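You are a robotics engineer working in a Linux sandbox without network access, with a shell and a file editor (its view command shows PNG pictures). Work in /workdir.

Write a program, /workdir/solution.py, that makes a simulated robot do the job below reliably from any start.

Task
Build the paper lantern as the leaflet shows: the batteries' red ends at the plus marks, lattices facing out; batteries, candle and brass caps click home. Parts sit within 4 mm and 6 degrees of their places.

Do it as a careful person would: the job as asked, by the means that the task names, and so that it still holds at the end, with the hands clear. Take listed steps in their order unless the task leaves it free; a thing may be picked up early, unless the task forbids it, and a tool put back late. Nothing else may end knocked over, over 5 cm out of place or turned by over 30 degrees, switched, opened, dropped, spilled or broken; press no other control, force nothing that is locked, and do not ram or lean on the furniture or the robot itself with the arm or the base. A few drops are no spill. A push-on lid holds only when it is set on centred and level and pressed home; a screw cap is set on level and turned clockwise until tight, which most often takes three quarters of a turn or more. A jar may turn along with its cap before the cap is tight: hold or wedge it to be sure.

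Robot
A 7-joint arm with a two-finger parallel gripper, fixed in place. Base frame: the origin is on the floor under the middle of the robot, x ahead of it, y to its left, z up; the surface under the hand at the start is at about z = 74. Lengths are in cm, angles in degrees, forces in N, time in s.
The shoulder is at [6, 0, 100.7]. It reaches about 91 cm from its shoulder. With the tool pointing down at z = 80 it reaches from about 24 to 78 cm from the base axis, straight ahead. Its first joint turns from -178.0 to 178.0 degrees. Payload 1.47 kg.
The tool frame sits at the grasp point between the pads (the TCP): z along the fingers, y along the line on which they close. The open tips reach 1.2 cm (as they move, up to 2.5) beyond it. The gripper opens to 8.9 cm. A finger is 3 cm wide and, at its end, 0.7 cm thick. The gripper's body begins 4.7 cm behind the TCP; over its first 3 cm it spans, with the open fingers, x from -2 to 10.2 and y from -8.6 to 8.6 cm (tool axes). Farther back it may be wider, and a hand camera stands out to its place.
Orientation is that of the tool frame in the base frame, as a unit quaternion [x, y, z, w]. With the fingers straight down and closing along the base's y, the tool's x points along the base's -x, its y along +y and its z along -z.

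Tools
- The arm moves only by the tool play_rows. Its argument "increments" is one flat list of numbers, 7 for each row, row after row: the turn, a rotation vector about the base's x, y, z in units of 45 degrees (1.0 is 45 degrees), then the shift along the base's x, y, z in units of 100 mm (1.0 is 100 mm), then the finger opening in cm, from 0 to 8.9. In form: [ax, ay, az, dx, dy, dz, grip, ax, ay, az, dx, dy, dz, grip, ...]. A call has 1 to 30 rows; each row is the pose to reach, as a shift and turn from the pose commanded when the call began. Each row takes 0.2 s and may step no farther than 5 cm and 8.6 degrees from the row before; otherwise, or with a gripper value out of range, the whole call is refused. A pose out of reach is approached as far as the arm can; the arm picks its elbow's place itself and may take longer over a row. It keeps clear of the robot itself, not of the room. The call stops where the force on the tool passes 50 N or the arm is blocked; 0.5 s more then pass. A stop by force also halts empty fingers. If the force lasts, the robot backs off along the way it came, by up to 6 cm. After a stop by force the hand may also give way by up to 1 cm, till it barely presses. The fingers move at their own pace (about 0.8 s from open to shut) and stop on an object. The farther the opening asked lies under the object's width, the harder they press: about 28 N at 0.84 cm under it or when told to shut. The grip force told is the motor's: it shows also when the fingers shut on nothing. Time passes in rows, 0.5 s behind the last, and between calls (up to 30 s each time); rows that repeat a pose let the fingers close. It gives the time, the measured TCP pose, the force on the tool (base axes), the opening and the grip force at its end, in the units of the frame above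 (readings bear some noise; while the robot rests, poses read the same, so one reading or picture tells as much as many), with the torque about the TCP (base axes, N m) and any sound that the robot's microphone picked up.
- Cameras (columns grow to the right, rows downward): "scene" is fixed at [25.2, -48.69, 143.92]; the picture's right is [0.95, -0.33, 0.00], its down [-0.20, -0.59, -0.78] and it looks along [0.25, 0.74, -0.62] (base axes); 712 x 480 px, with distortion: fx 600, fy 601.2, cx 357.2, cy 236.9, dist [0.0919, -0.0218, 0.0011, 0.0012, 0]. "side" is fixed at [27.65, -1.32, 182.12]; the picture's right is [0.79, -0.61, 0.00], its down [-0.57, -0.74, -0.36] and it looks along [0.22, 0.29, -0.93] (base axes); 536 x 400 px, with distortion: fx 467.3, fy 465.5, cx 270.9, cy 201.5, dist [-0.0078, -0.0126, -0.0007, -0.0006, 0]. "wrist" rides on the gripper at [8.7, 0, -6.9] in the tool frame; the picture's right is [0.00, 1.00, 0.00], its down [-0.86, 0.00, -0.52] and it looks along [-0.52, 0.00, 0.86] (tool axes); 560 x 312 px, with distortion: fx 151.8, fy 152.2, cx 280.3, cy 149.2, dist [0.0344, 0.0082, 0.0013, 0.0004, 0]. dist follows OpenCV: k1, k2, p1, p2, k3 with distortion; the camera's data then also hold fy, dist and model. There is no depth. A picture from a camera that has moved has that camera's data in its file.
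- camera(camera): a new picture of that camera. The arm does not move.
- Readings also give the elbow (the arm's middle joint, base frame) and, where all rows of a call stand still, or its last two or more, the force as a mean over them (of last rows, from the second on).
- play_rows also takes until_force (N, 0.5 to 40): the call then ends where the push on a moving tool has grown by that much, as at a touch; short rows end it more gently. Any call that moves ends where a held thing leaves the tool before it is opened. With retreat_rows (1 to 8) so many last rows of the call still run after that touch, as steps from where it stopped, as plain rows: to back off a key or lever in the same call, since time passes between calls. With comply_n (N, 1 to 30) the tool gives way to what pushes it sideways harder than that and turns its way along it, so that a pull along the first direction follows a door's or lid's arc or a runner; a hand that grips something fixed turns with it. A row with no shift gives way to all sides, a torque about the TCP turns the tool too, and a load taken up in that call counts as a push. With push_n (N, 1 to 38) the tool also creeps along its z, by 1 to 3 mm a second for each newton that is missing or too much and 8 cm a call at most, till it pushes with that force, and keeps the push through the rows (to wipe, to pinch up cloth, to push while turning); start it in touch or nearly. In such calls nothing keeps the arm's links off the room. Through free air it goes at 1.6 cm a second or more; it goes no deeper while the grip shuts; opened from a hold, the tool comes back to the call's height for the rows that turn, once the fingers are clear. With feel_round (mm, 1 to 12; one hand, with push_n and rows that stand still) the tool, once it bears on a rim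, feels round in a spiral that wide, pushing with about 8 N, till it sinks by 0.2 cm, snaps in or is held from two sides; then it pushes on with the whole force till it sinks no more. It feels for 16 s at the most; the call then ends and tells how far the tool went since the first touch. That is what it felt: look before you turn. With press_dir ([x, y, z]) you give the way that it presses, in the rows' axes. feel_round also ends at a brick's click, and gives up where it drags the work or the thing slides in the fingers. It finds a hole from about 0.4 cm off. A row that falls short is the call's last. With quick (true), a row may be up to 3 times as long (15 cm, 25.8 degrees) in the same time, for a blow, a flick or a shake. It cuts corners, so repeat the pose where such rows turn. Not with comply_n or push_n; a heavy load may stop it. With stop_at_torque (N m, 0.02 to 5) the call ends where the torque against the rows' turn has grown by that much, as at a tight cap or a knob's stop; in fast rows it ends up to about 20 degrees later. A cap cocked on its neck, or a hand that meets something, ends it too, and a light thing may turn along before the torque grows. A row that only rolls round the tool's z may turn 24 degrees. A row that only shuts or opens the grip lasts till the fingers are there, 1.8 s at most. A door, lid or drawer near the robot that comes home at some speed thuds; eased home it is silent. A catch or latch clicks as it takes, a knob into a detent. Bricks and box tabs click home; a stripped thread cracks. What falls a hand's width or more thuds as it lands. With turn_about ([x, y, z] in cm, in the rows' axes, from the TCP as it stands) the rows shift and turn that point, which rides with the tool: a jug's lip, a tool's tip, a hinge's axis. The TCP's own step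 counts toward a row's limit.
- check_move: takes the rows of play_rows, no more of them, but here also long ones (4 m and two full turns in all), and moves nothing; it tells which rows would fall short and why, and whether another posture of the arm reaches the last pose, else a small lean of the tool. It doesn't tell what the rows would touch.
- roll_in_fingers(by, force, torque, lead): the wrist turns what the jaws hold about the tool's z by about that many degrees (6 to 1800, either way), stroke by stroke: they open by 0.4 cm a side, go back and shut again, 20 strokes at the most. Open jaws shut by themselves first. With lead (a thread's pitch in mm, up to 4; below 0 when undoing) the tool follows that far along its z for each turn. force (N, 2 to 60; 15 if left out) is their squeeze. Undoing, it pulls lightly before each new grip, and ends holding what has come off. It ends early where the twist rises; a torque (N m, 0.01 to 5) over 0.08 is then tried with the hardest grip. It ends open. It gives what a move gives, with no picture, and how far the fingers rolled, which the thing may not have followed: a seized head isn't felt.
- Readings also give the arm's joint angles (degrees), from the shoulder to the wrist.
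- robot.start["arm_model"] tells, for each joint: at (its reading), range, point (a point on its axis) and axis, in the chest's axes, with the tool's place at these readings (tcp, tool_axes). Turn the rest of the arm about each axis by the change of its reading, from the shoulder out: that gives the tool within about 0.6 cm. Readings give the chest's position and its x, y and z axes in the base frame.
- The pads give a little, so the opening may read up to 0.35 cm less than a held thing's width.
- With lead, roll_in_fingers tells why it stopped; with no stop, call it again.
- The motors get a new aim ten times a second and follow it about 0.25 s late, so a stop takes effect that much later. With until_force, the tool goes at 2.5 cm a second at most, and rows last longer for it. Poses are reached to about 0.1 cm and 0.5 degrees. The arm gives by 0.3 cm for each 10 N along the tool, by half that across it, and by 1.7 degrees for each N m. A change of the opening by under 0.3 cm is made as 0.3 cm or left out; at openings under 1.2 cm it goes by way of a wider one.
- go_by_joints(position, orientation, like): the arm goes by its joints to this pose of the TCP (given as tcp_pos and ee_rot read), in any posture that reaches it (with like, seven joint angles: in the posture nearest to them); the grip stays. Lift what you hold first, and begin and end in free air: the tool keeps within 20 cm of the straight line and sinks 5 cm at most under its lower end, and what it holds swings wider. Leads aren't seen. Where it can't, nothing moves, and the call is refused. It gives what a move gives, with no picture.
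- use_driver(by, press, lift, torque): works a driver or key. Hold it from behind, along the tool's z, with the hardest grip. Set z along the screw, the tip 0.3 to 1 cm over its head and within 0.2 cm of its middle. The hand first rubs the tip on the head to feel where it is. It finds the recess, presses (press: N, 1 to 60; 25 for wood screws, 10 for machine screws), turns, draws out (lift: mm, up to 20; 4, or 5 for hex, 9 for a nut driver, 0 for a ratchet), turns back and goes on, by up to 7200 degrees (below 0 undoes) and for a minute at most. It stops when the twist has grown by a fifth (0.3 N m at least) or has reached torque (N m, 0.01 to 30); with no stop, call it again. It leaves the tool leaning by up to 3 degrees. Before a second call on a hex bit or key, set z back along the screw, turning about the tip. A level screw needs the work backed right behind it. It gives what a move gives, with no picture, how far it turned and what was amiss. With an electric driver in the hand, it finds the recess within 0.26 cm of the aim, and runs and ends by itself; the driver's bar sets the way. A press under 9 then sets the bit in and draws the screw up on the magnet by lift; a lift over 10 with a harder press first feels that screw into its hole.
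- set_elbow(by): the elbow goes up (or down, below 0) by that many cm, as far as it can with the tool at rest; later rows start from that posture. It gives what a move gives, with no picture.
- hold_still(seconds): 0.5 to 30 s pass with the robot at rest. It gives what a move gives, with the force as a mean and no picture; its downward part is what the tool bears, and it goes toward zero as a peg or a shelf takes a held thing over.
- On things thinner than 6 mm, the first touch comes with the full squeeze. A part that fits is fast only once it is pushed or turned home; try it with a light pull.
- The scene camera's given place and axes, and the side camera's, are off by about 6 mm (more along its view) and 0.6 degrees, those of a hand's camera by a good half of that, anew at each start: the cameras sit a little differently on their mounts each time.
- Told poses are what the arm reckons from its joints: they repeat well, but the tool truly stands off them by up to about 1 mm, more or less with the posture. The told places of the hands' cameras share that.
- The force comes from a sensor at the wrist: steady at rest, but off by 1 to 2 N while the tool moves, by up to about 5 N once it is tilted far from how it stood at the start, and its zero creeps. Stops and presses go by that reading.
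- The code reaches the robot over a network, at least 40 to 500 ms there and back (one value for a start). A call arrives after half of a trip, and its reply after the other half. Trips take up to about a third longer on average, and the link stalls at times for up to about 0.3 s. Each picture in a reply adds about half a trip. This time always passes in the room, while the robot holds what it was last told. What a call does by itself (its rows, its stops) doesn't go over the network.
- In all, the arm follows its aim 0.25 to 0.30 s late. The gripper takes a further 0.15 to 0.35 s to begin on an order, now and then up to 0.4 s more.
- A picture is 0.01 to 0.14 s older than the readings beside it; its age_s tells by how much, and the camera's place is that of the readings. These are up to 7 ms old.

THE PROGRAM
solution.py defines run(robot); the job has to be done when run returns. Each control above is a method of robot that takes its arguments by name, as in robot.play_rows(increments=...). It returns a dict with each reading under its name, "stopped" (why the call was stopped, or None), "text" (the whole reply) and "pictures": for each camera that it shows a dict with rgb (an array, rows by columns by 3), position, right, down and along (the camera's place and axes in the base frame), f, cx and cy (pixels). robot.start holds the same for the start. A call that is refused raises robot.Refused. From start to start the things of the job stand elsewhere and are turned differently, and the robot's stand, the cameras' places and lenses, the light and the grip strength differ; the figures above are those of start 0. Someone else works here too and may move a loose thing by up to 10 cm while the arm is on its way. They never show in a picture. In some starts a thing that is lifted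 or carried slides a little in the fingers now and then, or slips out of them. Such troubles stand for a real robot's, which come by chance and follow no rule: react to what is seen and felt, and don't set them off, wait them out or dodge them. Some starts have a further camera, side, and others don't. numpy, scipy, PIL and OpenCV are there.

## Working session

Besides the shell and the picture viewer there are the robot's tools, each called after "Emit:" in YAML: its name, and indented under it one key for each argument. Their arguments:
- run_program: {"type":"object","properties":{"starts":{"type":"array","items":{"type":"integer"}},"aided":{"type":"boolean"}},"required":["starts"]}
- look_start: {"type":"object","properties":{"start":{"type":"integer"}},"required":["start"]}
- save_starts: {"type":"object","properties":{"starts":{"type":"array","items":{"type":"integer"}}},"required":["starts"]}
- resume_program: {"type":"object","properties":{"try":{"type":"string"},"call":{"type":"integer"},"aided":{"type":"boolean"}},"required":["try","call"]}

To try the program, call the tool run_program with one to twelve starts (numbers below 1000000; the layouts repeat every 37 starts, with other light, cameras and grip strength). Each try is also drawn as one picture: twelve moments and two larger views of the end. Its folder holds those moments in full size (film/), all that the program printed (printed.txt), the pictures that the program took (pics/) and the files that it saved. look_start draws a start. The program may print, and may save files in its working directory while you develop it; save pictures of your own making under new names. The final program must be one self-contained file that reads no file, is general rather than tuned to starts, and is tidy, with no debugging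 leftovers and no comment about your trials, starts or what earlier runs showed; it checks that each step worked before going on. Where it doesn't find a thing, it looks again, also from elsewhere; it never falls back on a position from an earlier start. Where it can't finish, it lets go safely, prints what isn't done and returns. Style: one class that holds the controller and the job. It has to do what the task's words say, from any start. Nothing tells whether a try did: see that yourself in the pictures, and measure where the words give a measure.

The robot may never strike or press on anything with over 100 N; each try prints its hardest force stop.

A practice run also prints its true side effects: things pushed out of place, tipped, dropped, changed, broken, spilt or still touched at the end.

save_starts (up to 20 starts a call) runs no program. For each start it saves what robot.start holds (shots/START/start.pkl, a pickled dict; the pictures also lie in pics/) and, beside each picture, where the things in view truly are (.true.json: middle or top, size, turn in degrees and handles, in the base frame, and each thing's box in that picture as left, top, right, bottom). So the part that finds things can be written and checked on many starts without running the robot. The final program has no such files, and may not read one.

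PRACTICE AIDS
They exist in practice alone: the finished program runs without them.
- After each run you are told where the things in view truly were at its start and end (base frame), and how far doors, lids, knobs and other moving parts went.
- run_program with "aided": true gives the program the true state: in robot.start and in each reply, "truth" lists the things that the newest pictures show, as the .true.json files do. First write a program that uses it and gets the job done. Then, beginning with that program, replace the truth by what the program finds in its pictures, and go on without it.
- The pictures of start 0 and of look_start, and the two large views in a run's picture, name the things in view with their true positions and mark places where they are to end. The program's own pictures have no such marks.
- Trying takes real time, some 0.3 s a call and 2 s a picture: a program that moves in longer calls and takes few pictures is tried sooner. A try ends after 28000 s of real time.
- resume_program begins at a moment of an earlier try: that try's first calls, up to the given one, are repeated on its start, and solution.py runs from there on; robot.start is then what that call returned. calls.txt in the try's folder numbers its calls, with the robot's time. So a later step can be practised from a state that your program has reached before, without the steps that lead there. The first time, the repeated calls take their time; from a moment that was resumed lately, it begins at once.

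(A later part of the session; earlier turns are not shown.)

```bash
cd /workdir && wc -l src/* && cat src/a_geom.py src/b_model.py
```

```text
  215 src/a_geom.py
  250 src/b_model.py
  198 src/c_fit.py
  237 src/d_find.py
  389 src/e_plan.py
  650 src/m_builder.py
 1939 total
"""Builds the paper lantern.

Lengths are in cm, angles in degrees and forces in N. A pose is a 4 x 4 matrix.
Every part has a model made of convex solids. The models are fitted to the edges
in the pictures, and they keep the hand clear of everything that has been seen.
"""
import itertools
import re
from types import SimpleNamespace

import cv2
import numpy as np
from scipy.spatial import ConvexHull, cKDTree
from scipy.spatial.transform import Rotation

X, Y, Z = np.eye(3)
inverse = np.linalg.inv


# ---------------------------------------------------------------- poses

def unit(v):
    v = np.asarray(v, float)
    return v / np.maximum(np.linalg.norm(v, axis=-1, keepdims=True), 1e-12)


def pose(rotation=None, place=(0, 0, 0)):
    T = np.eye(4)
    if rotation is not None:
        T[:3, :3] = rotation
    T[:3, 3] = place
    return T


def shift(x=0.0, y=0.0, z=0.0):
    return pose(None, (x, y, z))


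def turn(axis, angle):
    return pose(Rotation.from_rotvec(unit(axis) * np.radians(angle)).as_matrix())


def moved(T, by):
    return shift(*by) @ T


def nudge(v):
    """The pose given by a shift and a rotation vector in degrees."""
    return pose(Rotation.from_rotvec(np.radians(v[3:])).as_matrix(), v[:3])


def apply(T, points):
    return np.asarray(points, float) @ T[:3, :3].T + T[:3, 3]


def rotation_between(A, B):
    """The rotation vector, in degrees and base axes, that leads from A to B."""
    return np.degrees(Rotation.from_matrix(B[:3, :3] @ A[:3, :3].T).as_rotvec())


def apart(A, B):
    """The distance and the angle between two poses."""
    return np.linalg.norm(A[:3, 3] - B[:3, 3]), np.linalg.norm(rotation_between(A, B))


def blend(A, B, share):
    T = nudge(np.r_[0, 0, 0, share * rotation_between(A, B)]) @ A
    T[:3, 3] = A[:3, 3] + share * (B[:3, 3] - A[:3, 3])
    return T


def bearing(v):
    return np.degrees(np.arctan2(v[1], v[0]))


def angle_between(a, b):
    return np.degrees(np.arccos(np.clip(unit(a) @ unit(b), -1, 1)))


def wrap(angle):
    return (angle + 180) % 360 - 180


def flat(x, y, z, yaw):
    return shift(x, y, z) @ turn(Z, yaw)


def hand_pose(place, heading, pitch=0.0):
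    """Fingers down with the camera towards the heading; pitch swings the fingers that way."""
    return flat(*place, heading) @ turn(X, 180) @ turn(Y, pitch)


# ---------------------------------------------------------------- shapes

def along_edge(a, b, spacing):
    count = max(1, round(np.linalg.norm(b - a) / spacing))
    return a + (np.arange(count)[:, None] + 0.5) / count * (b - a)


def solid(corners):
    """A convex solid: its planes, its edges with the normals on either side, and points on them."""
    corners = np.unique(np.round(np.asarray(corners, float), 6), axis=0)
    hull = ConvexHull(corners)
    edges = []
    for face, others in enumerate(hull.neighbors):
        for k, other in enumerate(others):
            n1, n2 = hull.equations[face, :3], hull.equations[other, :3]
            if other > face and n1 @ n2 < 0.99999:
                edges.append((*corners[np.delete(hull.simplices[face], k)], n1, n2))
    _, distinct = np.unique(np.round(hull.equations, 3) + 0.0, axis=0, return_index=True)
    middle = (corners.min(0) + corners.max(0)) / 2
    corners = corners[hull.vertices]
    return SimpleNamespace(corners=corners, planes=hull.equations[distinct], edges=edges, middle=middle,
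                           radius=np.linalg.norm(corners - middle, axis=1).max(),
                           skin=np.vstack([corners] + [along_edge(a, b, 0.5) for a, b, _, _ in edges]))


def block(xs, ys, zs):
    """A box; a single number stands for that much to either side."""
    spans = [(-s, s) if np.isscalar(s) else s for s in (xs, ys, zs)]
    return solid(list(itertools.product(*spans)))


def ring(radius, z, count=24):
    a = np.arange(count) * 2 * np.pi / count
    return np.c_[radius * np.cos(a), radius * np.sin(a), np.full(count, z)]


def lathe(profile, count=24):
    """A round solid about z, from pairs of radius and height."""
    return solid(np.vstack([ring(r, z, count) for r, z in profile]))


def placed(T, body):
    return SimpleNamespace(planes=body.planes @ inverse(T), middle=apply(T, body.middle), radius=body.radius)


def loop(points, normal):
    """A closed line drawn on a face."""
    points = np.asarray(points, float)
    return [(a, b, normal, normal) for a, b in zip(points, np.roll(points, -1, 0))]


def band(radius, z):
    """A line drawn round a cylinder."""
    points = ring(radius, z)
    return [(a, b, normal, normal) for a, b in zip(points, np.roll(points, -1, 0)) for normal in [unit((a + b) * (1, 1, 0))]]


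def square(x, y, z, half):
    return [(x - half, y - half, z), (x + half, y - half, z), (x + half, y + half, z), (x - half, y + half, z)]


def depth_in(body, points):
    """How far points lie inside a solid; below zero outside."""
    return -(points @ body.planes[:, :3].T + body.planes[:, 3]).max(-1)


def shape(name, solids, marks=(), plain=(), spacing=0.3, middle=None, **traits):
    """A model, with points spread along the edges that its solids leave in the open.

    marks are further edges; plain solids take up room but have no edges worth looking for.
    """
    rows = []
    for owner, edges in [(body, body.edges) for body in solids] + [(None, marks)]:
        for a, b, n1, n2 in edges:
            points = along_edge(a, b, spacing)
            free = np.ones(len(points), bool)
            for body in solids:
                if owner is not None and body is not owner:
                    for n, m in ((n1, n2), (n2, n1)):
                        free &= depth_in(body, points + 0.01 * (n - unit(m - (m @ n) * n))) < 0
            sharp = owner is None or n1 @ n2 < 0.7
            rows += [np.r_[p, (b - a) / len(points), n1, n2, sharp] for p in points[free]]
    rows = np.array(rows)
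    solids = [*solids, *plain]
    corners = np.vstack([body.corners for body in solids])
    middle = (corners.min(0) + corners.max(0)) / 2 if middle is None else np.array(middle, float)
    return SimpleNamespace(name=name, solids=solids, corners=corners, middle=middle,
                           radius=np.linalg.norm(corners - middle, axis=1).max(),
                           points=rows[:, :3], steps=rows[:, 3:6], n1=rows[:, 6:9], n2=rows[:, 9:12],
                           sharp=rows[:, 12] > 0, **traits)


def joined(base, parts):
    """A model with the edges and solids of further ones, given as (model, pose), added to it."""
    whole, parts = SimpleNamespace(**vars(base)), [(base, np.eye(4)), *parts]
    whole.solids = [placed(T, body) for model, T in parts for body in model.solids]
    whole.points = np.vstack([apply(T, model.points) for model, T in parts])
    whole.sharp = np.concatenate([model.sharp for model, _ in parts])
    for name in ("steps", "n1", "n2"):
        setattr(whole, name, np.vstack([getattr(model, name) @ T[:3, :3].T for model, T in parts]))
    whole.radius = np.linalg.norm(whole.points - base.middle, axis=1).max()
    return whole


def blocked(solids, eye, points, grow=0.0):
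    """Which points the solids hide from the eye; all in the solids' frame."""
    rays = points - eye
    lengths = np.linalg.norm(rays, axis=1)
    rays = rays / lengths[:, None]
    hidden = np.zeros(len(points), bool)
    for body in solids:
        to = body.middle - eye
        near = np.flatnonzero((to @ to - (rays @ to) ** 2 < (body.radius + 2 * abs(grow)) ** 2) & ~hidden)
        if len(near):
            rate = rays[near] @ body.planes[:, :3].T
            rate[np.abs(rate) < 1e-9] = 1e-9
            t = (grow - body.planes[:, :3] @ eye - body.planes[:, 3]) / rate
            enter = np.where(rate < 0, t, 0).max(1)
            leave = np.minimum(np.where(rate > 0, t, np.inf).min(1), lengths[near])
            hidden[near] = enter < leave
    return hidden


# ---------------------------------------------------------------- the hand

CAMERA_PLACE = np.array([8.7, 0, -6.9])
SIGHT = unit([-0.38, 0, 0.92])
WIDEST = 8.9
HAND_BODY = [
    solid([(sx * x, sy * y, z) for x, y, z in ((2.0, 4.8, -4.6), (2.3, 5.2, -5.5), (3.7, 5.0, -13))
           for sx in (-1, 1) for sy in (-1, 1)]),
    lathe([(5.0, -13), (5.0, -30)], 10),
    block((-5.5, -3), 2.2, (-13, -8.4))]
HAND_CAMERA = [
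    solid([(x, y, z) for x, z in ((7.3, -7.6), (10.1, -5.9), (11.6, -8.5), (8.8, -10.2)) for y in (-1.6, 1.6)]),
    solid([(x, y, z) for x, z in ((8, -8.4), (9, -10), (3, -13.8), (3, -12)) for y in (-0.7, 0.7)])]
FINGER_CACHE = {}


def tip_reach(opening):
    """How far the finger tips stand beyond the TCP."""
    return np.sqrt(5.5 ** 2 - ((opening - 1.8) / 2) ** 2) - 3


def hand_solids(opening):
    """Fingers, links and body in the tool frame."""
    opening = round(opening * 20) / 20
    if opening not in FINGER_CACHE:
        y, z = opening / 2, tip_reach(opening)
        elbow_y, elbow_z = np.interp(opening, (0, 3.2, 6, 8.9), (5.1, 6.6, 7.7, 8.6)), z - 7.5
        outlines = [(1.5, [(y, z), (y + 0.7, z), (y + 0.7, z - 5), (y, z - 5)]),
                    (1.0, [(y + 0.7, z - 1.5), (y + 1.3, z - 1.5), (y + 1.3, z - 5), (y + 0.7, z - 5)]),
                    (1.6, [(y + 0.1, z - 5), (y + 1.6, z - 4.3), (elbow_y, elbow_z + 0.6),
                           (elbow_y, elbow_z - 0.8), (3, -9.5)])]
        FINGER_CACHE[opening] = [solid([(x, side * y, z) for y, z in outline for x in (-half, half)])
                                 for half, outline in outlines for side in (-1, 1)] + HAND_BODY
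    return FINGER_CACHE[opening]


# ---------------------------------------------------------------- the parts
#
# Traits of a model:
#   colours: (material, points) that tell it from other things and from itself turned round
#   plan:    (material, x span, y span, weight), how it looks from above at the height plan_z
#   lies:    the ways in which it rests on the ground under that plan
#   twins:   the turns about its z that leave it the same

ROUND = 24
TABLE = 74.0
MAT_TOP = TABLE + 0.8
CORNERS = [(6, 6), (-6, 6), (-6, -6), (6, -6)]


def spots(xs, ys, zs):
    return np.array(list(itertools.product(xs, ys, zs)), float)


def framed(material, x, y, rim):
    """The plan of a rectangle of some material with none of it round about."""
    return [(material, (-x, x), (-y, y), 1)] + [
        (material, *spans, -0.25) for side in (-1, 1)
        for spans in ((sorted((side * (x + rim), side * (x + 2 * rim))), (-y, y)),
                      ((-x, x), sorted((side * (y + rim), side * (y + 2 * rim)))))]


def turned(lies, step):
    return [turn(Z, yaw) @ T for T in lies for yaw in range(0, 360, step)]


def mat_shape(name, holders, colours):
    """The origin lies in the top face; the holders are towards +y."""
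    return shape(name, [block(14.4, 16.4, (-0.8, 0))], plain=holders, spacing=1.0, colours=colours,
                 plan=framed("pale", 14, 16, 1.2), plan_z=0.8, lies=turned([shift(z=0.8)], 90), twins=1)


def post_mat_shape():
    holders = [block((x - 1.3, x + 1.3), (4.9, 7.5), (0, 2)) for x in POST_ROW]
    cradles = [block((7.4, 12.6), (y - 0.4, y + 0.4), (0, 0.4)) for y in (-8.5, -13.5)]
    clips = [block((x - 0.3, x + 0.3), (y + side - 0.15, y + side + 0.15), (0, 1.15))
             for x in (8.1, 11.9) for y in (-8.5, -13.5) for side in (-0.88, 0.88)]
    return mat_shape("mat of the posts", holders + cradles + clips, [("timber", spots(POST_ROW, [6.2], [4, 7, 10]))])


def panel_mat_shape():
    racks = [block((x - 6.2, x + 6.2), (y - 0.9, y + 0.9), (0, 1.4)) for x in (-7.2, 7.2) for y in (0.5, 7.5)]
    return mat_shape("mat of the panels", racks, [("pink", spots([4.5, 7.2, 9.9], [0.5, 7.5], [4, 8]))])


def leaflet_shape():
    """The origin lies in the lower edge; the board leans back towards +y."""
    board = solid([(x, y + back, z) for x in (-20.5, 20.5) for y, z in ((0, 0), (14.5, 25.1)) for back in (0, 0.3)])
    plan = [("grey", (-20, 20), (0.3, 6), 1), ("table", (-20, 20), (0.3, 6), -0.5), ("grey", (-20, 20), (-3, -0.5), -0.6),
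            ("grey", (-24, -21.5), (-1, 0.5), -0.2), ("grey", (21.5, 24), (-1, 0.5), -0.2)]
    return shape("leaflet", [board], spacing=1.5, colours=[("grey", spots(range(-18, 19, 6), [0.4], [0.7]))],
                 plan=plan, plan_z=0, lies=[np.eye(4)], twins=1,
                 room=[solid([(x, y, z) for x in (-23, 23) for y, z in ((-2, 0), (13, 27), (19, 27), (19, 0))])])


def plinth_shape():
    """The origin lies in the top face; the plus marks are towards +x."""
    solids = [block(8, 8, (-2.8, 0)), lathe([(2.0, 0), (2.0, 0.7)])]
    marks = [edge for x, y in CORNERS for edge in loop(square(x, y, 0, 0.625), Z)] + loop(ring(1.6, 0.7), Z)
    for y in (-3.4, 3.4):
        solids.append(block(2.6, (y - 0.4, y + 0.4), (0, 0.4)))
        solids += [block(sorted((side * 2.62, side * 2.9)), (y - 0.5, y + 0.5), (0, 1.15)) for side in (-1, 1)]
        solids += [block((x - 0.28, x + 0.28), sorted((y + side * 0.75, y + side * 1.01)), (0, 1.15))
                   for x in (-1.9, 1.9) for side in (-1, 1)]
    colours = [("wood", spots([-5, 5], [-1, 1], [0])), ("wood", spots([-2, 2], [-6, 6], [0])),
               ("pink", spots([3.3, 3.7], [-3.4, 3.4], [0.1]))]
    return shape("plinth", solids, marks, colours=colours, plan=framed("wood", 7.5, 7.5, 1.5), plan_z=2.8,
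                 lies=turned([shift(z=2.8)], 90), twins=1)


def post_shape():
    """The origin lies in the shoulder; the grooves face +x and +y."""
    body, rim, floor = (0, 12), 0.375, 0.5
    tenon = solid(square(0, 0, 0, 0.58) + square(0, 0, -1.7, 0.58) + square(0, 0, -1.85, 0.43))
    solids = [block((-1, floor), (-1, floor), body), block((floor, 1), (-1, -rim), body),
              block((-1, -rim), (floor, 1), body), block((rim, 1), (rim, 1), body),
              lathe([(0.35, 12), (0.35, 13.9), (0.2, 14.4)], 12), tenon]
    lies = [shift(z=1 + abs(tilt) / 8) @ turn(Y, 90 + tilt) @ shift(z=-5.1) @ turn(Z, roll)
            for tilt in (0, -13, 13, -28, 28) for roll in (0, 90, 45)]
    return shape("post", solids, middle=(0, 0, 5.1), plan=framed("wood", 6.5, 0.8, 0.7), plan_z=1.5, lies=turned(lies, 180),
                 colours=[("timber", spots([0], [0], [2, 4, 6, 8, 10])), ("brass", spots([0], [0], [13.2, 13.8]))],
                 twins=1)


def panel_shape(name, paper):
    """The origin lies in the lower edge; the lattice faces -y."""
    window = [(-4.45, 1), (4.45, 1), (4.45, 10.8), (-4.45, 10.8)]
    marks = [edge for side in (-1, 1) for edge in loop([(x, side * 0.3, z) for x, z in window], side * Y)]
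    lies = [shift(z=0.3) @ turn(X, side) @ shift(z=-5.9) for side in (-90, 90)]
    plan = [(paper, (-4, 4), (-4.5, 4.5), 0.5), ("wood", (-5.4, 5.4), (5, 5.8), 0.25),
            ("wood", (-5.4, 5.4), (-5.8, -5), 0.25)]
    return shape(name, [block(5.45, 0.3, (0, 11.8))], marks, plan=plan, plan_z=0.6, lies=turned(lies, 180),
                 colours=[("timber", spots([-4, -2, 0, 2, 4], [0], [11.4]))],
                 twins=1)


def rail_shape():
    """The origin is the middle; the notches face +z."""
    solids = [block(8.4, 1, (-0.6, 0)), block(4.95, 1, (0, 0.6)),
              block((-8.4, -7.05), 1, (0, 0.6)), block((7.05, 8.4), 1, (0, 0.6))]
    marks = [edge for x in (-6, 6) for z, normal in ((0, Z), (-0.6, -Z)) for edge in loop(square(x, 0, z, 0.43), normal)]
    lies = [shift(z=0.6 + 0.4 * abs(np.sin(np.radians(roll)))) @ turn(X, roll) for roll in range(0, 360, 30)]
    return shape("rail", solids, marks, colours=[("wood", spots([-7.7, -4, -2, 0, 2, 4, 7.7], [0], [0]))],
                 plan=framed("wood", 8, 0.7, 0.8), plan_z=1.2, lies=lies, twins=2)


def roof_shape():
    """The origin lies in the plug's lower face."""
    def outline(z):
        return [(a * p, b * q, z) for p, q in ((5.6, 4.0), (4.0, 5.6)) for a in (-1, 1) for b in (-1, 1)]
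    solids = [solid(square(0, 0, 0, 4.7) + square(0, 0, 0.2, 4.9) + square(0, 0, 0.6, 4.9)),
              solid(outline(0.6) + outline(0.9) + square(0, 0, 2.2, 0.9)),
              lathe([(0.88, 2.2), (0.88, 4.2), (0.5, 4.6)], 16)]
    return shape("roof", solids, plan=framed("dark", 5, 5, 1), plan_z=1,
                 lies=[np.eye(4)] + turned([shift(z=0.1) @ turn(X, 7)], 90),
                 colours=[("dark", spots([-3.5, 3.5], [-3.5, 3.5], [1.2])), ("brass", spots([0], [0], [3.2]))],
                 twins=4)


def battery_shape():
    """The origin is the middle; the red end is towards +z."""
    plan = [("red", (1.1, 2.2), (-0.4, 0.4), 0.6), ("dark", (-2.2, 0.5), (-0.4, 0.4), 0.4)]
    return shape("battery", [lathe([(0.68, -2.48), (0.68, 2.38)])], band(0.68, 0.95), spacing=0.2, middle=(0, 0, 0), plan=plan, plan_z=0.7,
                 colours=[("red", spots([0], [0], [1.5, 1.9])), ("dark", spots([0], [0], [-1.8, -0.8, 0]))],
                 lies=[shift(z=0.7 + abs(tilt) / 30) @ turn(Y, 90 + tilt) for tilt in (0, -14, 14)], twins=ROUND)


def candle_shape():
    """The origin lies in the base."""
    solids = [lathe([(1.5, 0), (1.5, 4.25)]), lathe([(0.3, 4.25), (0.44, 4.9), (0.3, 5.7), (0.1, 6.2)], 10)]
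    return shape("candle", solids, middle=(0, 0, 2.1), plan=[("cream", (-1.6, 1.6), (-1.2, 1.2), 1)], plan_z=2,
                 colours=[("cream", spots([-0.7, 0.7], [-0.7, 0.7], [1, 2.5])), ("flame", spots([0], [0], [5.1, 5.5]))],
                 lies=[np.eye(4)] + turned([shift(-2.1, 0, 1.5) @ turn(Y, 90)], 45), twins=ROUND)


def cap_shape():
    """The origin lies in the open end."""
    return shape("cap", [lathe([(0.82, 0), (0.82, 1.2), (0.65, 1.55), (0.3, 1.8)], 20)], spacing=0.15,
                 plan=[("brass", (-0.5, 0.5), (-0.5, 0.5), 1)], plan_z=0.85,
                 colours=[("brass", spots([-0.3, 0.3], [-0.3, 0.3], [0.5, 1.1]))],
                 lies=[np.eye(4)] + turned([shift(-0.85, 0, 0.82) @ turn(Y, 90)], 45), twins=ROUND)


POST_ROW = (-9.5, -3, 3.5, 10)
POST_MAT, PANEL_MAT, LEAFLET = post_mat_shape(), panel_mat_shape(), leaflet_shape()
PLINTH, POST, RAIL, ROOF = plinth_shape(), post_shape(), rail_shape(), roof_shape()
CREAM_PANEL, RED_PANEL = PANELS = panel_shape("cream panel", "cream"), panel_shape("red panel", "red")
BATTERY, CANDLE, CAP = battery_shape(), candle_shape(), cap_shape()
RACKED = {
    "mat of the posts": [(POST, shift(x, 6.2, 2)) for x in POST_ROW],
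    "mat of the panels": [(model, shift(x, y)) for model, x in ((CREAM_PANEL, -7.2), (RED_PANEL, 7.2))
                          for y in (0.5, 7.5)]}
STOCK = [(POST_MAT, 1), (PANEL_MAT, 1), (LEAFLET, 1), (PLINTH, 1), (ROOF, 1), (RAIL, 4), (CANDLE, 1), (BATTERY, 2),
         (CAP, 4), (POST, 4), (CREAM_PANEL, 2), (RED_PANEL, 2)]


def leaflet_steps():
    """The seats, step by step as the leaflet shows them."""
    def sides(yaws, T):
        return [turn(Z, yaw) @ shift(y=-6) @ T for yaw in yaws]
    steps = [("batteries", BATTERY, [shift(0, y, 1.1) @ turn(Y, 90) for y in (-3.4, 3.4)], 0.75),
             ("candle", CANDLE, [np.eye(4)], 0.7),
             ("posts", POST, sides((0, 90, 180, 270), shift(x=-6)), 1.85),
             ("cream panels", CREAM_PANEL, sides((0, 180), np.eye(4)), 12),
             ("red panels", RED_PANEL, sides((90, 270), np.eye(4)), 12),
             ("lower rails", RAIL, sides((0, 180), shift(z=12.6)), 2.4),
             ("upper rails", RAIL, sides((90, 270), shift(z=12.6) @ turn(X, 180)), 1.8),
             ("brass caps", CAP, [shift(x, y, 13.2) for x, y in CORNERS], 1.2),
             ("roof", ROOF, [shift(z=12.6)], 0.6)]
    return [(name, [SimpleNamespace(key=(name, k), model=model, pose=T, entry=entry, part=None, tries=0)
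                    for k, T in enumerate(poses)]) for name, model, poses, entry in steps]


def way(axes, width, anchor, depth, contacts, least, cost=0.0):
    """A way to take a part: the fingers close along one of the axes (any across z if there are none).

    The anchor is best held that deep behind the tips; at least so many contacts must lie on the pads.
    A way with a cost only serves to move the part to where it can be taken better.
    """
    return SimpleNamespace(axes=axes, width=width, anchor=np.array(anchor, float), depth=depth,
                           contacts=contacts, least=least, cost=cost)


def on_axis(low, high):
    return spots([0], [0], np.arange(low, high + 0.01, 0.1))


TOP_FRAME = way([Y], 0.6, (0, 0, 11.3), 2.5, spots(np.arange(-5, 5.1, 0.25), [0], [11, 11.5]), 14)
POST_SIDE = np.vstack([on_axis(0.2, 11.8) + (across, across, 0) for across in (-0.6, 0, 0.6)])
WAYS = {
    "battery": [way(None, 1.4, (0, 0, 0), 0.4, on_axis(-2.3, 2.3), 9),
                way([Z], 5, (0, 0, 0), 0.45, spots([-0.1, 0.1], [-0.1, 0.1], [0]), 4, 1.0)]
    + [way(None, 1.4, (0, 0, z), 0.4, on_axis(-2.3, 2.3), 7, 1.5) for z in (-1.5, 1.5)],
    "candle": [way(None, 3, (0, 0, 2.6), 1.0, on_axis(0.2, 4.1), 14)],
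    "post": [way([X, Y], 2, (0, 0, 9.4), 1.4, on_axis(7, 11.8), 18)]
    + [way([X, Y], 2, (0, 0, z), 1.0, POST_SIDE, 30, 0.6) for z in (2, 5, 7.5, 9.5)]
    + [way(turn(Z, roll)[:3, :2].T, 2.25, (0, 0, z), 0.9, POST_SIDE, 30, 1.5) for z in (2, 6, 10) for roll in (-20, 20)],
    "cream panel": [TOP_FRAME], "red panel": [TOP_FRAME],
    "rail": [way([Y], 2, (0, 0, 0), 0.35, spots(np.arange(-4.5, 4.6, 0.25), [0], [-0.4, 0, 0.4]), 9)]
    + [way([turn(X, roll)[:3, 1]], 2.25, (0, 0, 0), 0.5, spots(np.arange(-4.5, 4.6, 0.25), [0], [0]), 9, 1.0)
       for roll in (-22, -11, 11, 22)],
    "cap": [way(None, 1.64, (0, 0, 0.7), 0.5, on_axis(0.1, 1.2), 7),
            way([Z], 1.8, (0, 0, 0.9), 0.55, spots([-0.15, 0.15], [-0.15, 0.15], [0.9]), 4, 1.5)],
    "roof": [way(None, 1.76, (0, 0, 3.4), 0.9, on_axis(2.4, 4.2), 11)]}
LIFT = {"post": 2.8}
RIGHTS_ITSELF = {"cap": 24, "candle": 10, "rail": 12, "battery": 16}
SIDES = {"battery": [True], "candle": [False, True], "cap": [False, True], "post": [False, True], "rail": [False], "roof": [False],
         "cream panel": [False], "red panel": [False]}
PRESSING = {"battery": (0.7, 0), "candle": (4.25, 1.8), "cap": (1.8, 0)}
WORKING = {"batteries": (1, 1), "candle": (0, 0), "brass caps": (0, 0)}
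```

```bash
cd /workdir && cat src/c_fit.py src/d_find.py
```

```text
# ---------------------------------------------------------------- pictures

def ramp(value, none, full):
    return np.clip((value - none) / (full - none), 0, 1)


def materials(rgb):
    """How much each pixel looks like each material, whatever the light and the camera's cast."""
    log = np.log(cv2.GaussianBlur(rgb, (0, 0), 0.7) + 8)
    red, yellow, light = log[..., 0] - log[..., 1], log[..., 1] - log[..., 2], log.mean(2)
    upper = np.s_[:len(rgb) * 55 // 100:2, ::2]
    bright, tint = light[upper] > np.percentile(light[upper], 90) - 0.6, (red + yellow)[upper]
    grey, board = bright & (tint < 0.62), bright & (tint > 0.8)
    white = [np.clip(np.median(c[upper][grey]), usual - 0.05, usual + 0.05) if grey.sum() > 300 else usual
             for c, usual in ((red, 0.18), (yellow, 0.23))]
    red, yellow = red - white[0], yellow - white[1]
    light = light - np.median(light[upper][board if board.sum() > 300 else bright])
    tint, woody = red + yellow, red - 0.75 * yellow - 0.06 * light
    return dict(
        grey=ramp(tint, 0.38, 0.22) * ramp(light, -1.2, -0.8), pale=ramp(tint, 0.38, 0.22) * ramp(light, -0.4, -0.2),
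        table=ramp(tint, 0.3, 0.4) * ramp(woody, 0.1, 0.06) * ramp(light, -0.6, -0.4),
        wood=ramp(woody, 0.05, 0.1) * ramp(woody, 0.5, 0.4) * ramp(red, 0.1, 0.2),
        timber=ramp(red, 0.1, 0.25) * ramp(light, 0.1, -0.2),
        red=ramp(red - yellow, 0.3, 0.5), pink=ramp(red - yellow, 0.22, 0.45),
        dark=ramp(tint, 0.15, 0) * ramp(light, 0, -0.2),
        brass=ramp(yellow - red, 0.2, 0.4), flame=ramp(yellow - red, 0.08, 0.2) * ramp(yellow, 0.15, 0.3),
        cream=ramp(yellow, 0.02, 0.06) * ramp(yellow, 0.26, 0.18) * ramp(red, 0.15, 0.09) * ramp(light, 0, 0.3))


def make_view(picture, tool, opening):
    """A picture of the hand's camera, with all that is needed to measure in it."""
    axes = np.c_[picture["right"], picture["down"], picture["along"]]
    rgb = np.asarray(picture["rgb"])[..., :3].astype(np.float32)
    return SimpleNamespace(
        smooth=cv2.GaussianBlur(rgb, (0, 0), 0.5), tool=tool, opening=opening,
        materials={name: np.uint8(255 * share) for name, share in materials(rgb).items()},
        told=pose(Rotation.from_matrix(axes).as_matrix(), picture["position"]), fix=np.eye(4),
        focal=np.array([picture["f"], picture.get("fy", picture["f"])], float),
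        centre=np.array([picture["cx"], picture["cy"]], float),
        dist=np.array(picture.get("dist", np.zeros(5)), float), size=np.array(rgb.shape[1::-1]))


def camera_of(view):
    return view.told @ view.fix


def to_pixels(view, local):
    """Pixels of points given in the camera's frame; points out of sight go far outside."""
    depth = np.maximum(local[..., 2], 1e-3)
    x, y = local[..., 0] / depth, local[..., 1] / depth
    k1, k2, p1, p2, k3 = view.dist
    r2 = x * x + y * y
    limit = 1.5 * ((view.size / 2 / view.focal) ** 2).sum()
    near = np.minimum(r2, limit)
    gain = 1 + near * (k1 + near * (k2 + near * k3))
    inside = r2 < limit
    u = x * gain + inside * (2 * p1 * x * y + p2 * (r2 + 2 * x * x))
    v = y * gain + inside * (p1 * (r2 + 2 * y * y) + 2 * p2 * x * y)
    return np.clip(np.stack([u, v], -1) * view.focal + view.centre, -3000, 3000)


def project(view, points):
    return to_pixels(view, apply(inverse(camera_of(view)), points))


def in_frame(view, pixels, margin=2):
    return ((pixels > margin) & (pixels < view.size - 1 - margin)).all(-1)


def sample(image, pixels):
    grid = np.ascontiguousarray(pixels, np.float32)
    table = grid.reshape(-1, grid.shape[-2], 2)
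    values = cv2.remap(image, table, None, cv2.INTER_LINEAR, borderMode=cv2.BORDER_REPLICATE)
    return values.reshape(grid.shape[:-1] + image.shape[2:])


def hidden_from(eye, points, screens):
    """Which points lie behind any of the screens, given as (solids, pose)."""
    hidden = np.zeros(len(points), bool)
    ends = points + 0.25 * unit(eye - points)
    for solids, T in screens:
        back = inverse(T)
        hidden |= blocked(solids, apply(back, eye), apply(back, ends), 0.06)
    return hidden


def screens_for(view, model, T, others):
    """The hand and those of the other things that may stand between the camera and a model."""
    eye = camera_of(view)[:3, 3]
    to = apply(T, model.middle) - eye
    screens = [(hand_solids(view.opening), view.tool)]
    for other in others:
        at = apply(other.pose, other.model.middle) - eye
        share = np.clip(at @ to / (to @ to), 0, 1)
        if np.linalg.norm(at - share * to) < other.model.radius + model.radius:
            screens.append((other.model.solids, other.pose))
    return screens


def visible_edges(view, model, T, others=()):
    """The numbers of the model's edge points that the view should show."""
    camera = camera_of(view)[:3, 3]
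    eye = apply(inverse(T), camera)
    look = unit(eye - model.points)
    f1, f2 = (look * model.n1).sum(1), (look * model.n2).sum(1)
    shown = np.flatnonzero((f1 * f2 < 0) | (model.sharp & (f1 > 0.08) & (f2 > 0.08)))
    shown = shown[in_frame(view, project(view, apply(T, model.points[shown])), 4)]
    if len(shown):
        shown = shown[~blocked(model.solids, eye, model.points[shown] + 0.05 * look[shown], -0.01)]
        shown = shown[~hidden_from(camera, apply(T, model.points[shown]), screens_for(view, model, T, others))]
    return shown


CONTRAST = np.array([[0.3, 0.5, 0.2], [0.9, -0.9, 0], [0.3, 0.4, -0.7]], np.float32).T


def edge_search(view, pixels, along, reach):
    """Offsets across each expected edge to the likeliest real edge, and that edge's strength."""
    across = along[:, ::-1] * (1, -1)
    offsets = np.arange(-np.ceil(reach) - 1, np.ceil(reach) + 1.01, 0.5)
    line = pixels[:, None] + offsets[None, :, None] * across[:, None]
    profile = sum(sample(view.smooth, line + k * along[:, None]) for k in (-1, 0, 1)) / 3
    profile = 6 * profile / np.sqrt(profile.mean(1, keepdims=True) + 15) @ CONTRAST
    slope = np.linalg.norm(profile[:, 2:] - profile[:, :-2], axis=2)
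    before, at, after = slope[:, :-2], slope[:, 1:-1], slope[:, 2:]
    offsets = offsets[2:-2]
    merit = ((at >= before) & (at > after)) * at / (at + 4) * np.exp(-0.5 * (offsets / (0.7 * reach)) ** 2)
    rows, best = np.arange(len(pixels)), merit.argmax(1)
    before, at, after = before[rows, best], at[rows, best], after[rows, best]
    fine = 0.25 * (before - after) / np.minimum(before - 2 * at + after, -1e-6)
    return offsets[best] + np.clip(fine, -0.25, 0.25), np.where(merit[rows, best] > 0, at, 0), across


def edge_terms(view, model, T, shown, pivot, reach):
    """Per edge point: its miss in pixels, its length, its clearness and how part and camera move it."""
    to_camera = inverse(camera_of(view))
    world = apply(T, model.points[shown])
    local = apply(to_camera, world)
    around = to_pixels(view, local[:, None] + 0.01 * np.eye(4, 3))
    pixels, lens = around[:, 3], (around[:, :3] - around[:, 3:]) / 0.01
    step = np.einsum("nji,nj->ni", lens, model.steps[shown] @ (to_camera @ T)[:3, :3].T)
    miss, strength, across = edge_search(view, pixels, unit(step), reach)
    pull = np.einsum("ni,nji->nj", across, lens)
    own = pull @ (to_camera @ pivot)[:3, :3]
    slopes = np.c_[own, np.radians(np.cross(apply(inverse(pivot), world), own)),
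                   -pull, -np.radians(np.cross(local, pull))]
    return miss, np.minimum(np.linalg.norm(step, axis=1), 5), strength ** 2 / (strength ** 2 + 9), slopes


def fit(model, T, views, spread, others=(), reaches=(6, 4, 3, 2, 1.5, 1.5), pivot=None, camera_spread=None):
    """Moves a model until its edges lie on those in the views.

    spread says how far the pose may be off along and about the axes of the pivot.
    With camera_spread, the correction of the views' common camera is found too.
    """
    free = 6 if camera_spread is None else 12
    prior = np.diag(1 / np.r_[spread, camera_spread if free == 12 else []] ** 2)
    pivot = T if pivot is None else pivot
    on_pivot, total, chosen = inverse(pivot) @ T, np.zeros(free), None
    for count, reach in enumerate(reaches):
        if count % 3 == 0:
            chosen = [(view, shown) for view in views for shown in [visible_edges(view, model, T, others)] if len(shown)]
        if not chosen:
            return SimpleNamespace(model=model, pose=T, score=0.0, seen=0.0, error=np.asarray(spread, float))
        miss, length, clear, J = map(np.concatenate, zip(
            *(edge_terms(view, model, T, shown, pivot, reach) for view, shown in chosen)))
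        J, change = J[:, :free], np.zeros(free)
        for _ in range(4):
            weight = length * clear / (1 + ((miss - J @ change) / (0.3 * reach)) ** 2) ** 2 / reach ** 2
            normal = J.T @ (weight[:, None] * J) + prior
            change = np.linalg.solve(normal, J.T @ (weight * miss) - prior @ total)
        total += change
        pivot = pivot @ nudge(change[:6])
        T = pivot @ on_pivot
        if free == 12:
            fix = views[0].fix @ nudge(change[6:])
            for view in views:
                view.fix = fix
    agree = clear * np.exp(-0.5 * ((miss - J @ change) / 0.6) ** 2)
    return SimpleNamespace(model=model, pose=T, score=(length * agree).sum() / length.sum(), seen=length.sum(),
                           error=np.sqrt(np.diag(np.linalg.inv(normal)))[:6])


def colour_match(model, T, views, others=()):
    """How well the views show the model's colours at this pose, from 0 to 1."""
    points = apply(T, np.vstack([group for _, group in model.colours]))
    owner = np.repeat(np.arange(len(model.colours)), [len(group) for _, group in model.colours])
    total, weight = np.full(len(model.colours), 0.004), np.full(len(model.colours), 0.01)
    for view in views:
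        eye, pixels = camera_of(view)[:3, 3], project(view, points)
        shown = in_frame(view, pixels) & ~hidden_from(eye, points, screens_for(view, model, T, others))
        trust = shown * (20 / np.linalg.norm(points - eye, axis=1)) ** 2
        for k, (material, _) in enumerate(model.colours):
            total[k] += trust[owner == k] @ sample(view.materials[material], pixels[owner == k]) / 255
            weight[k] += trust[owner == k].sum()
    return (total / weight).mean()


# ---------------------------------------------------------------- finding things

MAP_SCALE = 3
ROUGH, LOOSE, RESTING = (0.7, 0.7, 0.4, 10, 10, 15), (0.4, 0.4, 0.3, 5, 5, 6), (0.4, 0.4, 0.02, 0.4, 0.4, 6)
FLAT, IN_RACK = (2, 2, 0.05, 0.2, 0.2, 5), (0.3, 0.3, 0.04, 1.5, 1.5, 2)
NUMBERS = itertools.count()


def thing(model, T, carrier=None):
    """Something on the table; one that sits in a carrier (a mat or the plinth) moves with it."""
    return SimpleNamespace(number=next(NUMBERS), model=model, pose=T, carrier=carrier,
                           lost=False, views=[], failures=0, moves=0)


def middle_of(item):
    return apply(item.pose, item.model.middle)


def is_mat(item):
    return item.model.name in RACKED


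def twin_near(model, T, reference):
    """The pose among those that look the same which is nearest to the reference."""
    R = T[:3, :3].T @ reference[:3, :3]
    roll = np.degrees(np.arctan2(R[1, 0] - R[0, 1], R[0, 0] + R[1, 1]))
    step = 360 / model.twins
    return T @ turn(Z, roll if model.twins == ROUND else step * round(roll / step))


def misfit(model, A, B):
    """How far any corner of a model is from one pose to the other."""
    return np.linalg.norm(apply(twin_near(model, A, B), model.corners) - apply(B, model.corners), axis=1).max()


def is_large(model):
    return model.radius > 11


def on_table(model, T):
    """A large thing's pose, made level and put down on the table."""
    return flat(*T[:2, 3], TABLE - model.corners[:, 2].min(), bearing(T[:3, 0]))


def overlap(a, b):
    """Whether two things take up the same room."""
    cores = [(apply(inverse(q.pose) @ p.pose, np.vstack([group for _, group in p.model.colours])), q)
             for p, q in ((a, b), (b, a))]
    return any(depth_in(body, points).max() > -0.1 for points, q in cores for body in q.model.solids)


def ground_height(points, things):
    """The height of the table, mat or plinth under each point."""
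    points = np.atleast_2d(points)
    height = np.full(len(points), TABLE)
    for item in things:
        if is_mat(item) or item.model is PLINTH:
            local = apply(inverse(item.pose), np.c_[points[:, :2], np.full(len(points), item.pose[2, 3] - 0.4)])
            height = np.where(depth_in(item.model.solids[0], local) > 0, np.maximum(height, item.pose[2, 3]), height)
    return height


def uncovered(view, others):
    """A mask of the pixels that show neither the hand nor a known thing other than a mat."""
    mask = np.ones(view.smooth.shape[:2], np.uint8)
    screens = [(hand_solids(view.opening), view.tool)] + [(o.model.solids, o.pose) for o in others if not is_mat(o)]
    for solids, T in screens:
        to_camera = inverse(camera_of(view)) @ T
        for body in solids:
            local = apply(to_camera, body.skin)
            local = local[local[:, 2] > 0.5]
            if len(local) > 2:
                cv2.fillConvexPoly(mask, cv2.convexHull(np.round(to_pixels(view, local)).astype(np.int32)), 0)
    return cv2.erode(mask, np.ones((3, 3))).astype(np.float32)


def map_points(centre, half, height):
    steps = np.arange(-half, half, 1 / MAP_SCALE)
    x, y = np.meshgrid(centre[0] + steps, centre[1] + steps)
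    return np.dstack([x, y, np.broadcast_to(height, x.shape)])


def overhead(views, points, names, others):
    """Maps of some materials at a grid of points, drawn from all views that show them."""
    maps = {name: np.full(points.shape[:2], 0.002, np.float32) for name in names}
    weight = np.full(points.shape[:2], 0.01, np.float32)
    for view in views:
        local = apply(inverse(camera_of(view)), points).astype(np.float32)
        pixels = to_pixels(view, local)
        trust = in_frame(view, pixels) * sample(uncovered(view, others), pixels) * 900 / (local ** 2).sum(2)
        weight += trust
        for name in names:
            maps[name] += trust * sample(view.materials[name], pixels) / 255
    return {name: maps[name] / weight for name in names}


def table_outline(views, centre, half):
    """The corners of the table top, as far as the views show it."""
    points = map_points(centre, half, TABLE)
    maps = overhead(views, points, ("table", "pale"), [])
    top = cv2.morphologyEx((maps["table"] + maps["pale"] > 0.6).astype(np.uint8), cv2.MORPH_OPEN, np.ones((4, 4)))
    count, labels, stats, _ = cv2.connectedComponentsWithStats(top)
    if count < 2:
        return None
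    found = points[labels == 1 + stats[1:, cv2.CC_STAT_AREA].argmax()]
    return cv2.convexHull(found[:, :2].astype(np.float32))


def proposals(model, views, others, table, centre, half, count):
    """The places and turns on the table where the views look most like the model's plan."""
    points = map_points(centre, half, TABLE)
    ground = ground_height(points.reshape(-1, 3), others).reshape(points.shape[:2])
    points[..., 2] = (TABLE if is_large(model) else ground) + model.plan_z
    names = {material for material, *_ in model.plan}
    maps = overhead(views, points, names, [other for other in others if "wood" in names or other.model is not PLINTH])
    top = np.zeros(points.shape[:2], np.uint8)
    cv2.fillConvexPoly(top, np.round((table - points[0, 0, :2]) * MAP_SCALE).astype(np.int32), 1)
    possible = cv2.dilate(top, np.ones((7, 7))) * ((ground == TABLE) | (not is_large(model)))
    maps = {name: values * possible for name, values in maps.items()}
    size = max(np.hypot(np.abs(xs).max(), np.abs(ys).max()) for _, xs, ys, _ in model.plan)
    steps = np.arange(-np.ceil(size * MAP_SCALE), np.ceil(size * MAP_SCALE) + 1) / MAP_SCALE
    grid = np.dstack(np.meshgrid(steps, steps, 0))
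    best, best_yaw = np.full(top.shape, -1.0), np.zeros(top.shape)
    whole = 360 if model in (BATTERY, LEAFLET) else 180
    for yaw in np.linspace(0, whole, int(whole * min(size, 10) / 50) + 1, endpoint=False):
        x, y, _ = apply(turn(Z, -yaw), grid).transpose(2, 0, 1)
        kernels = dict.fromkeys(maps, 0)
        for material, xs, ys, weight in model.plan:
            inside = (x >= xs[0]) & (x <= xs[1]) & (y >= ys[0]) & (y <= ys[1])
            kernels[material] = kernels[material] + weight * inside / inside.sum()
        score = sum(cv2.filter2D(maps[name], -1, kernels[name], borderType=cv2.BORDER_CONSTANT) for name in maps)
        best_yaw[score > best] = yaw
        best = np.maximum(best, score)
    found = []
    while len(found) < count and best.max() > 0.3:
        at = np.unravel_index(best.argmax(), best.shape)
        found.append(flat(*points[at][:2], points[at][2] - model.plan_z, best_yaw[at]))
        best[np.linalg.norm(points[..., :2] - points[at][:2], axis=2) < max(1.5, min(size / 2.5, 8))] = -1
    return found


def judged(result, views, others):
    """Adds to a fit how well its colours agree, and its worth as a whole."""
    result.views, result.colour = views, colour_match(result.model, result.pose, views, others)
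    result.worth = result.score * (0.25 + 0.75 * result.colour)
    return result


def heights_above(points, others):
    """How far each point lies above the table or whatever else is under it."""
    under = np.full(len(points), TABLE)
    for body in [placed(other.pose, body) for other in others for body in other.model.solids]:
        if np.linalg.norm((points - body.middle)[:, :2], axis=1).min() < body.radius:
            up = np.where(np.abs(body.planes[:, 2]) < 1e-9, 1e-9, body.planes[:, 2])
            z = -(points[:, :2] @ body.planes[:, :2].T + body.planes[:, 3]) / up
            top, bottom = np.where(up > 0, z, np.inf).min(1), np.where(up < 0, z, -np.inf).max(1)
            under = np.where((top > bottom) & (top < points[:, 2] + 0.35), np.maximum(under, top), under)
    return points[:, 2] - under


def settled(model, T, others):
    """The pose to which a thing sinks and tips if it is let go just there."""
    middle = apply(T, model.middle)
    points = apply(T, np.vstack([model.points, model.corners]))
    tips = spots(np.arange(-8, 8.1, 0.5), np.arange(-8, 8.1, 0.5), [0])
    drops = (heights_above(points, others) + np.radians(tips) @ np.cross(points - middle, Z).T).min(1)
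    k = np.argmax(drops - 1e-3 * np.abs(tips).sum(1))
    return shift(*(middle - drops[k] * Z)) @ nudge(np.r_[0, 0, 0, tips[k]]) @ shift(*-middle) @ T


def agreement(model, T, view, others):
    """How well one view shows a model's edges at this very pose."""
    return fit(model, T, [view], [0.01] * 6, others, (1.5,)).score


def fit_level(model, T, views, spread, others, reaches=(4, 3, 2, 1.5)):
    """A judged fit; the spread is given for the base's axes through the model's middle."""
    return judged(fit(model, T, views, spread, others, reaches, shift(*apply(T, model.middle))), views, others)


def best_of(results):
    return max(results, key=lambda result: result.worth)


def locate(model, T, views, others):
    """Measures a loose thing: the fit is shaken out of false minima, then set on what carries it."""
    best = fit_level(model, T, views, LOOSE, others)
    for _ in range(3):
        sight = unit(apply(best.pose, model.middle) - camera_of(views[-1])[:3, 3])
        rival = best_of(fit_level(model, moved(best.pose, by * axis), views, LOOSE, others)
                        for axis in (*best.pose[:3, :3].T, sight) for by in (-0.9, -0.45, 0.45, 0.9))
        best, gain = best_of([best, rival]), rival.worth - best.worth
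        if gain < 0.03:
            break
    resting = best_of(fit_level(model, settled(model, moved(best.pose, -by * sight), others), views, RESTING, others)
                      for by in (0, 0.6))
    resting = fit_level(model, settled(model, resting.pose, others), views, RESTING, others)
    return resting if resting.worth > 0.88 * best.worth else best


def rolled_right(result, others):
    """The fit of a post with its grooves turned the way that accounts for the most edges."""
    rivals = [fit_level(POST, result.pose @ turn(Z, roll), result.views, RESTING, others) for roll in range(0, 360, 90)]
    return max(rivals, key=lambda rival: (rival.score - 0.4) * rival.seen)


def identify(model, plan, views, others):
    """The best fit among all the ways in which the model may rest under a plan's pose."""
    spread, reaches = (FLAT, (8, 6, 4, 3, 2)) if is_large(model) else (ROUGH, (5, 3, 2))
    tried = sorted((fit_level(model, plan @ lie, views, spread, others, reaches) for lie in model.lies), key=lambda r: -r.worth)
    best = best_of(fit_level(model, result.pose, views, spread, others, (3, 2, 1.5, 1.5)) for result in tried[:3])
    return best if is_large(model) else locate(model, best.pose, views, others)


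def search(model, views, others, table, centre, half, wanted):
    """Up to so many things of one model that the views show and that are not among the others."""
    found = []
    for plan in proposals(model, views, others, table, centre, half, wanted + 2):
        near = sorted(views, key=lambda view: -len(visible_edges(view, model, plan @ model.lies[0], others))
                      / np.linalg.norm(camera_of(view)[:3, 3] - plan[:3, 3]))[:3]
        found.append(identify(model, plan, near, others))
    chosen = []
    for result in sorted(found, key=lambda r: -r.worth):
        distinct = not any(overlap(result, other) for other in chosen + list(others) if other.model is model)
        near = np.linalg.norm(result.pose[:2, 3] - SHOULDER[:2]) < 85 or is_large(model)
        if distinct and near and result.score > 0.25 and result.seen > 20 and result.colour > 0.35 and len(chosen) < wanted:
            chosen.append(result)
    return chosen


def plan_under(item, others):
    """The pose of the plan that belongs to a resting thing."""
    middle = middle_of(item)
    lengthwise = item.pose[:3, 2 if item.model.twins == ROUND or item.model is POST else 0]
    return flat(*middle[:2], ground_height(middle, others)[0], bearing(lengthwise))
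```

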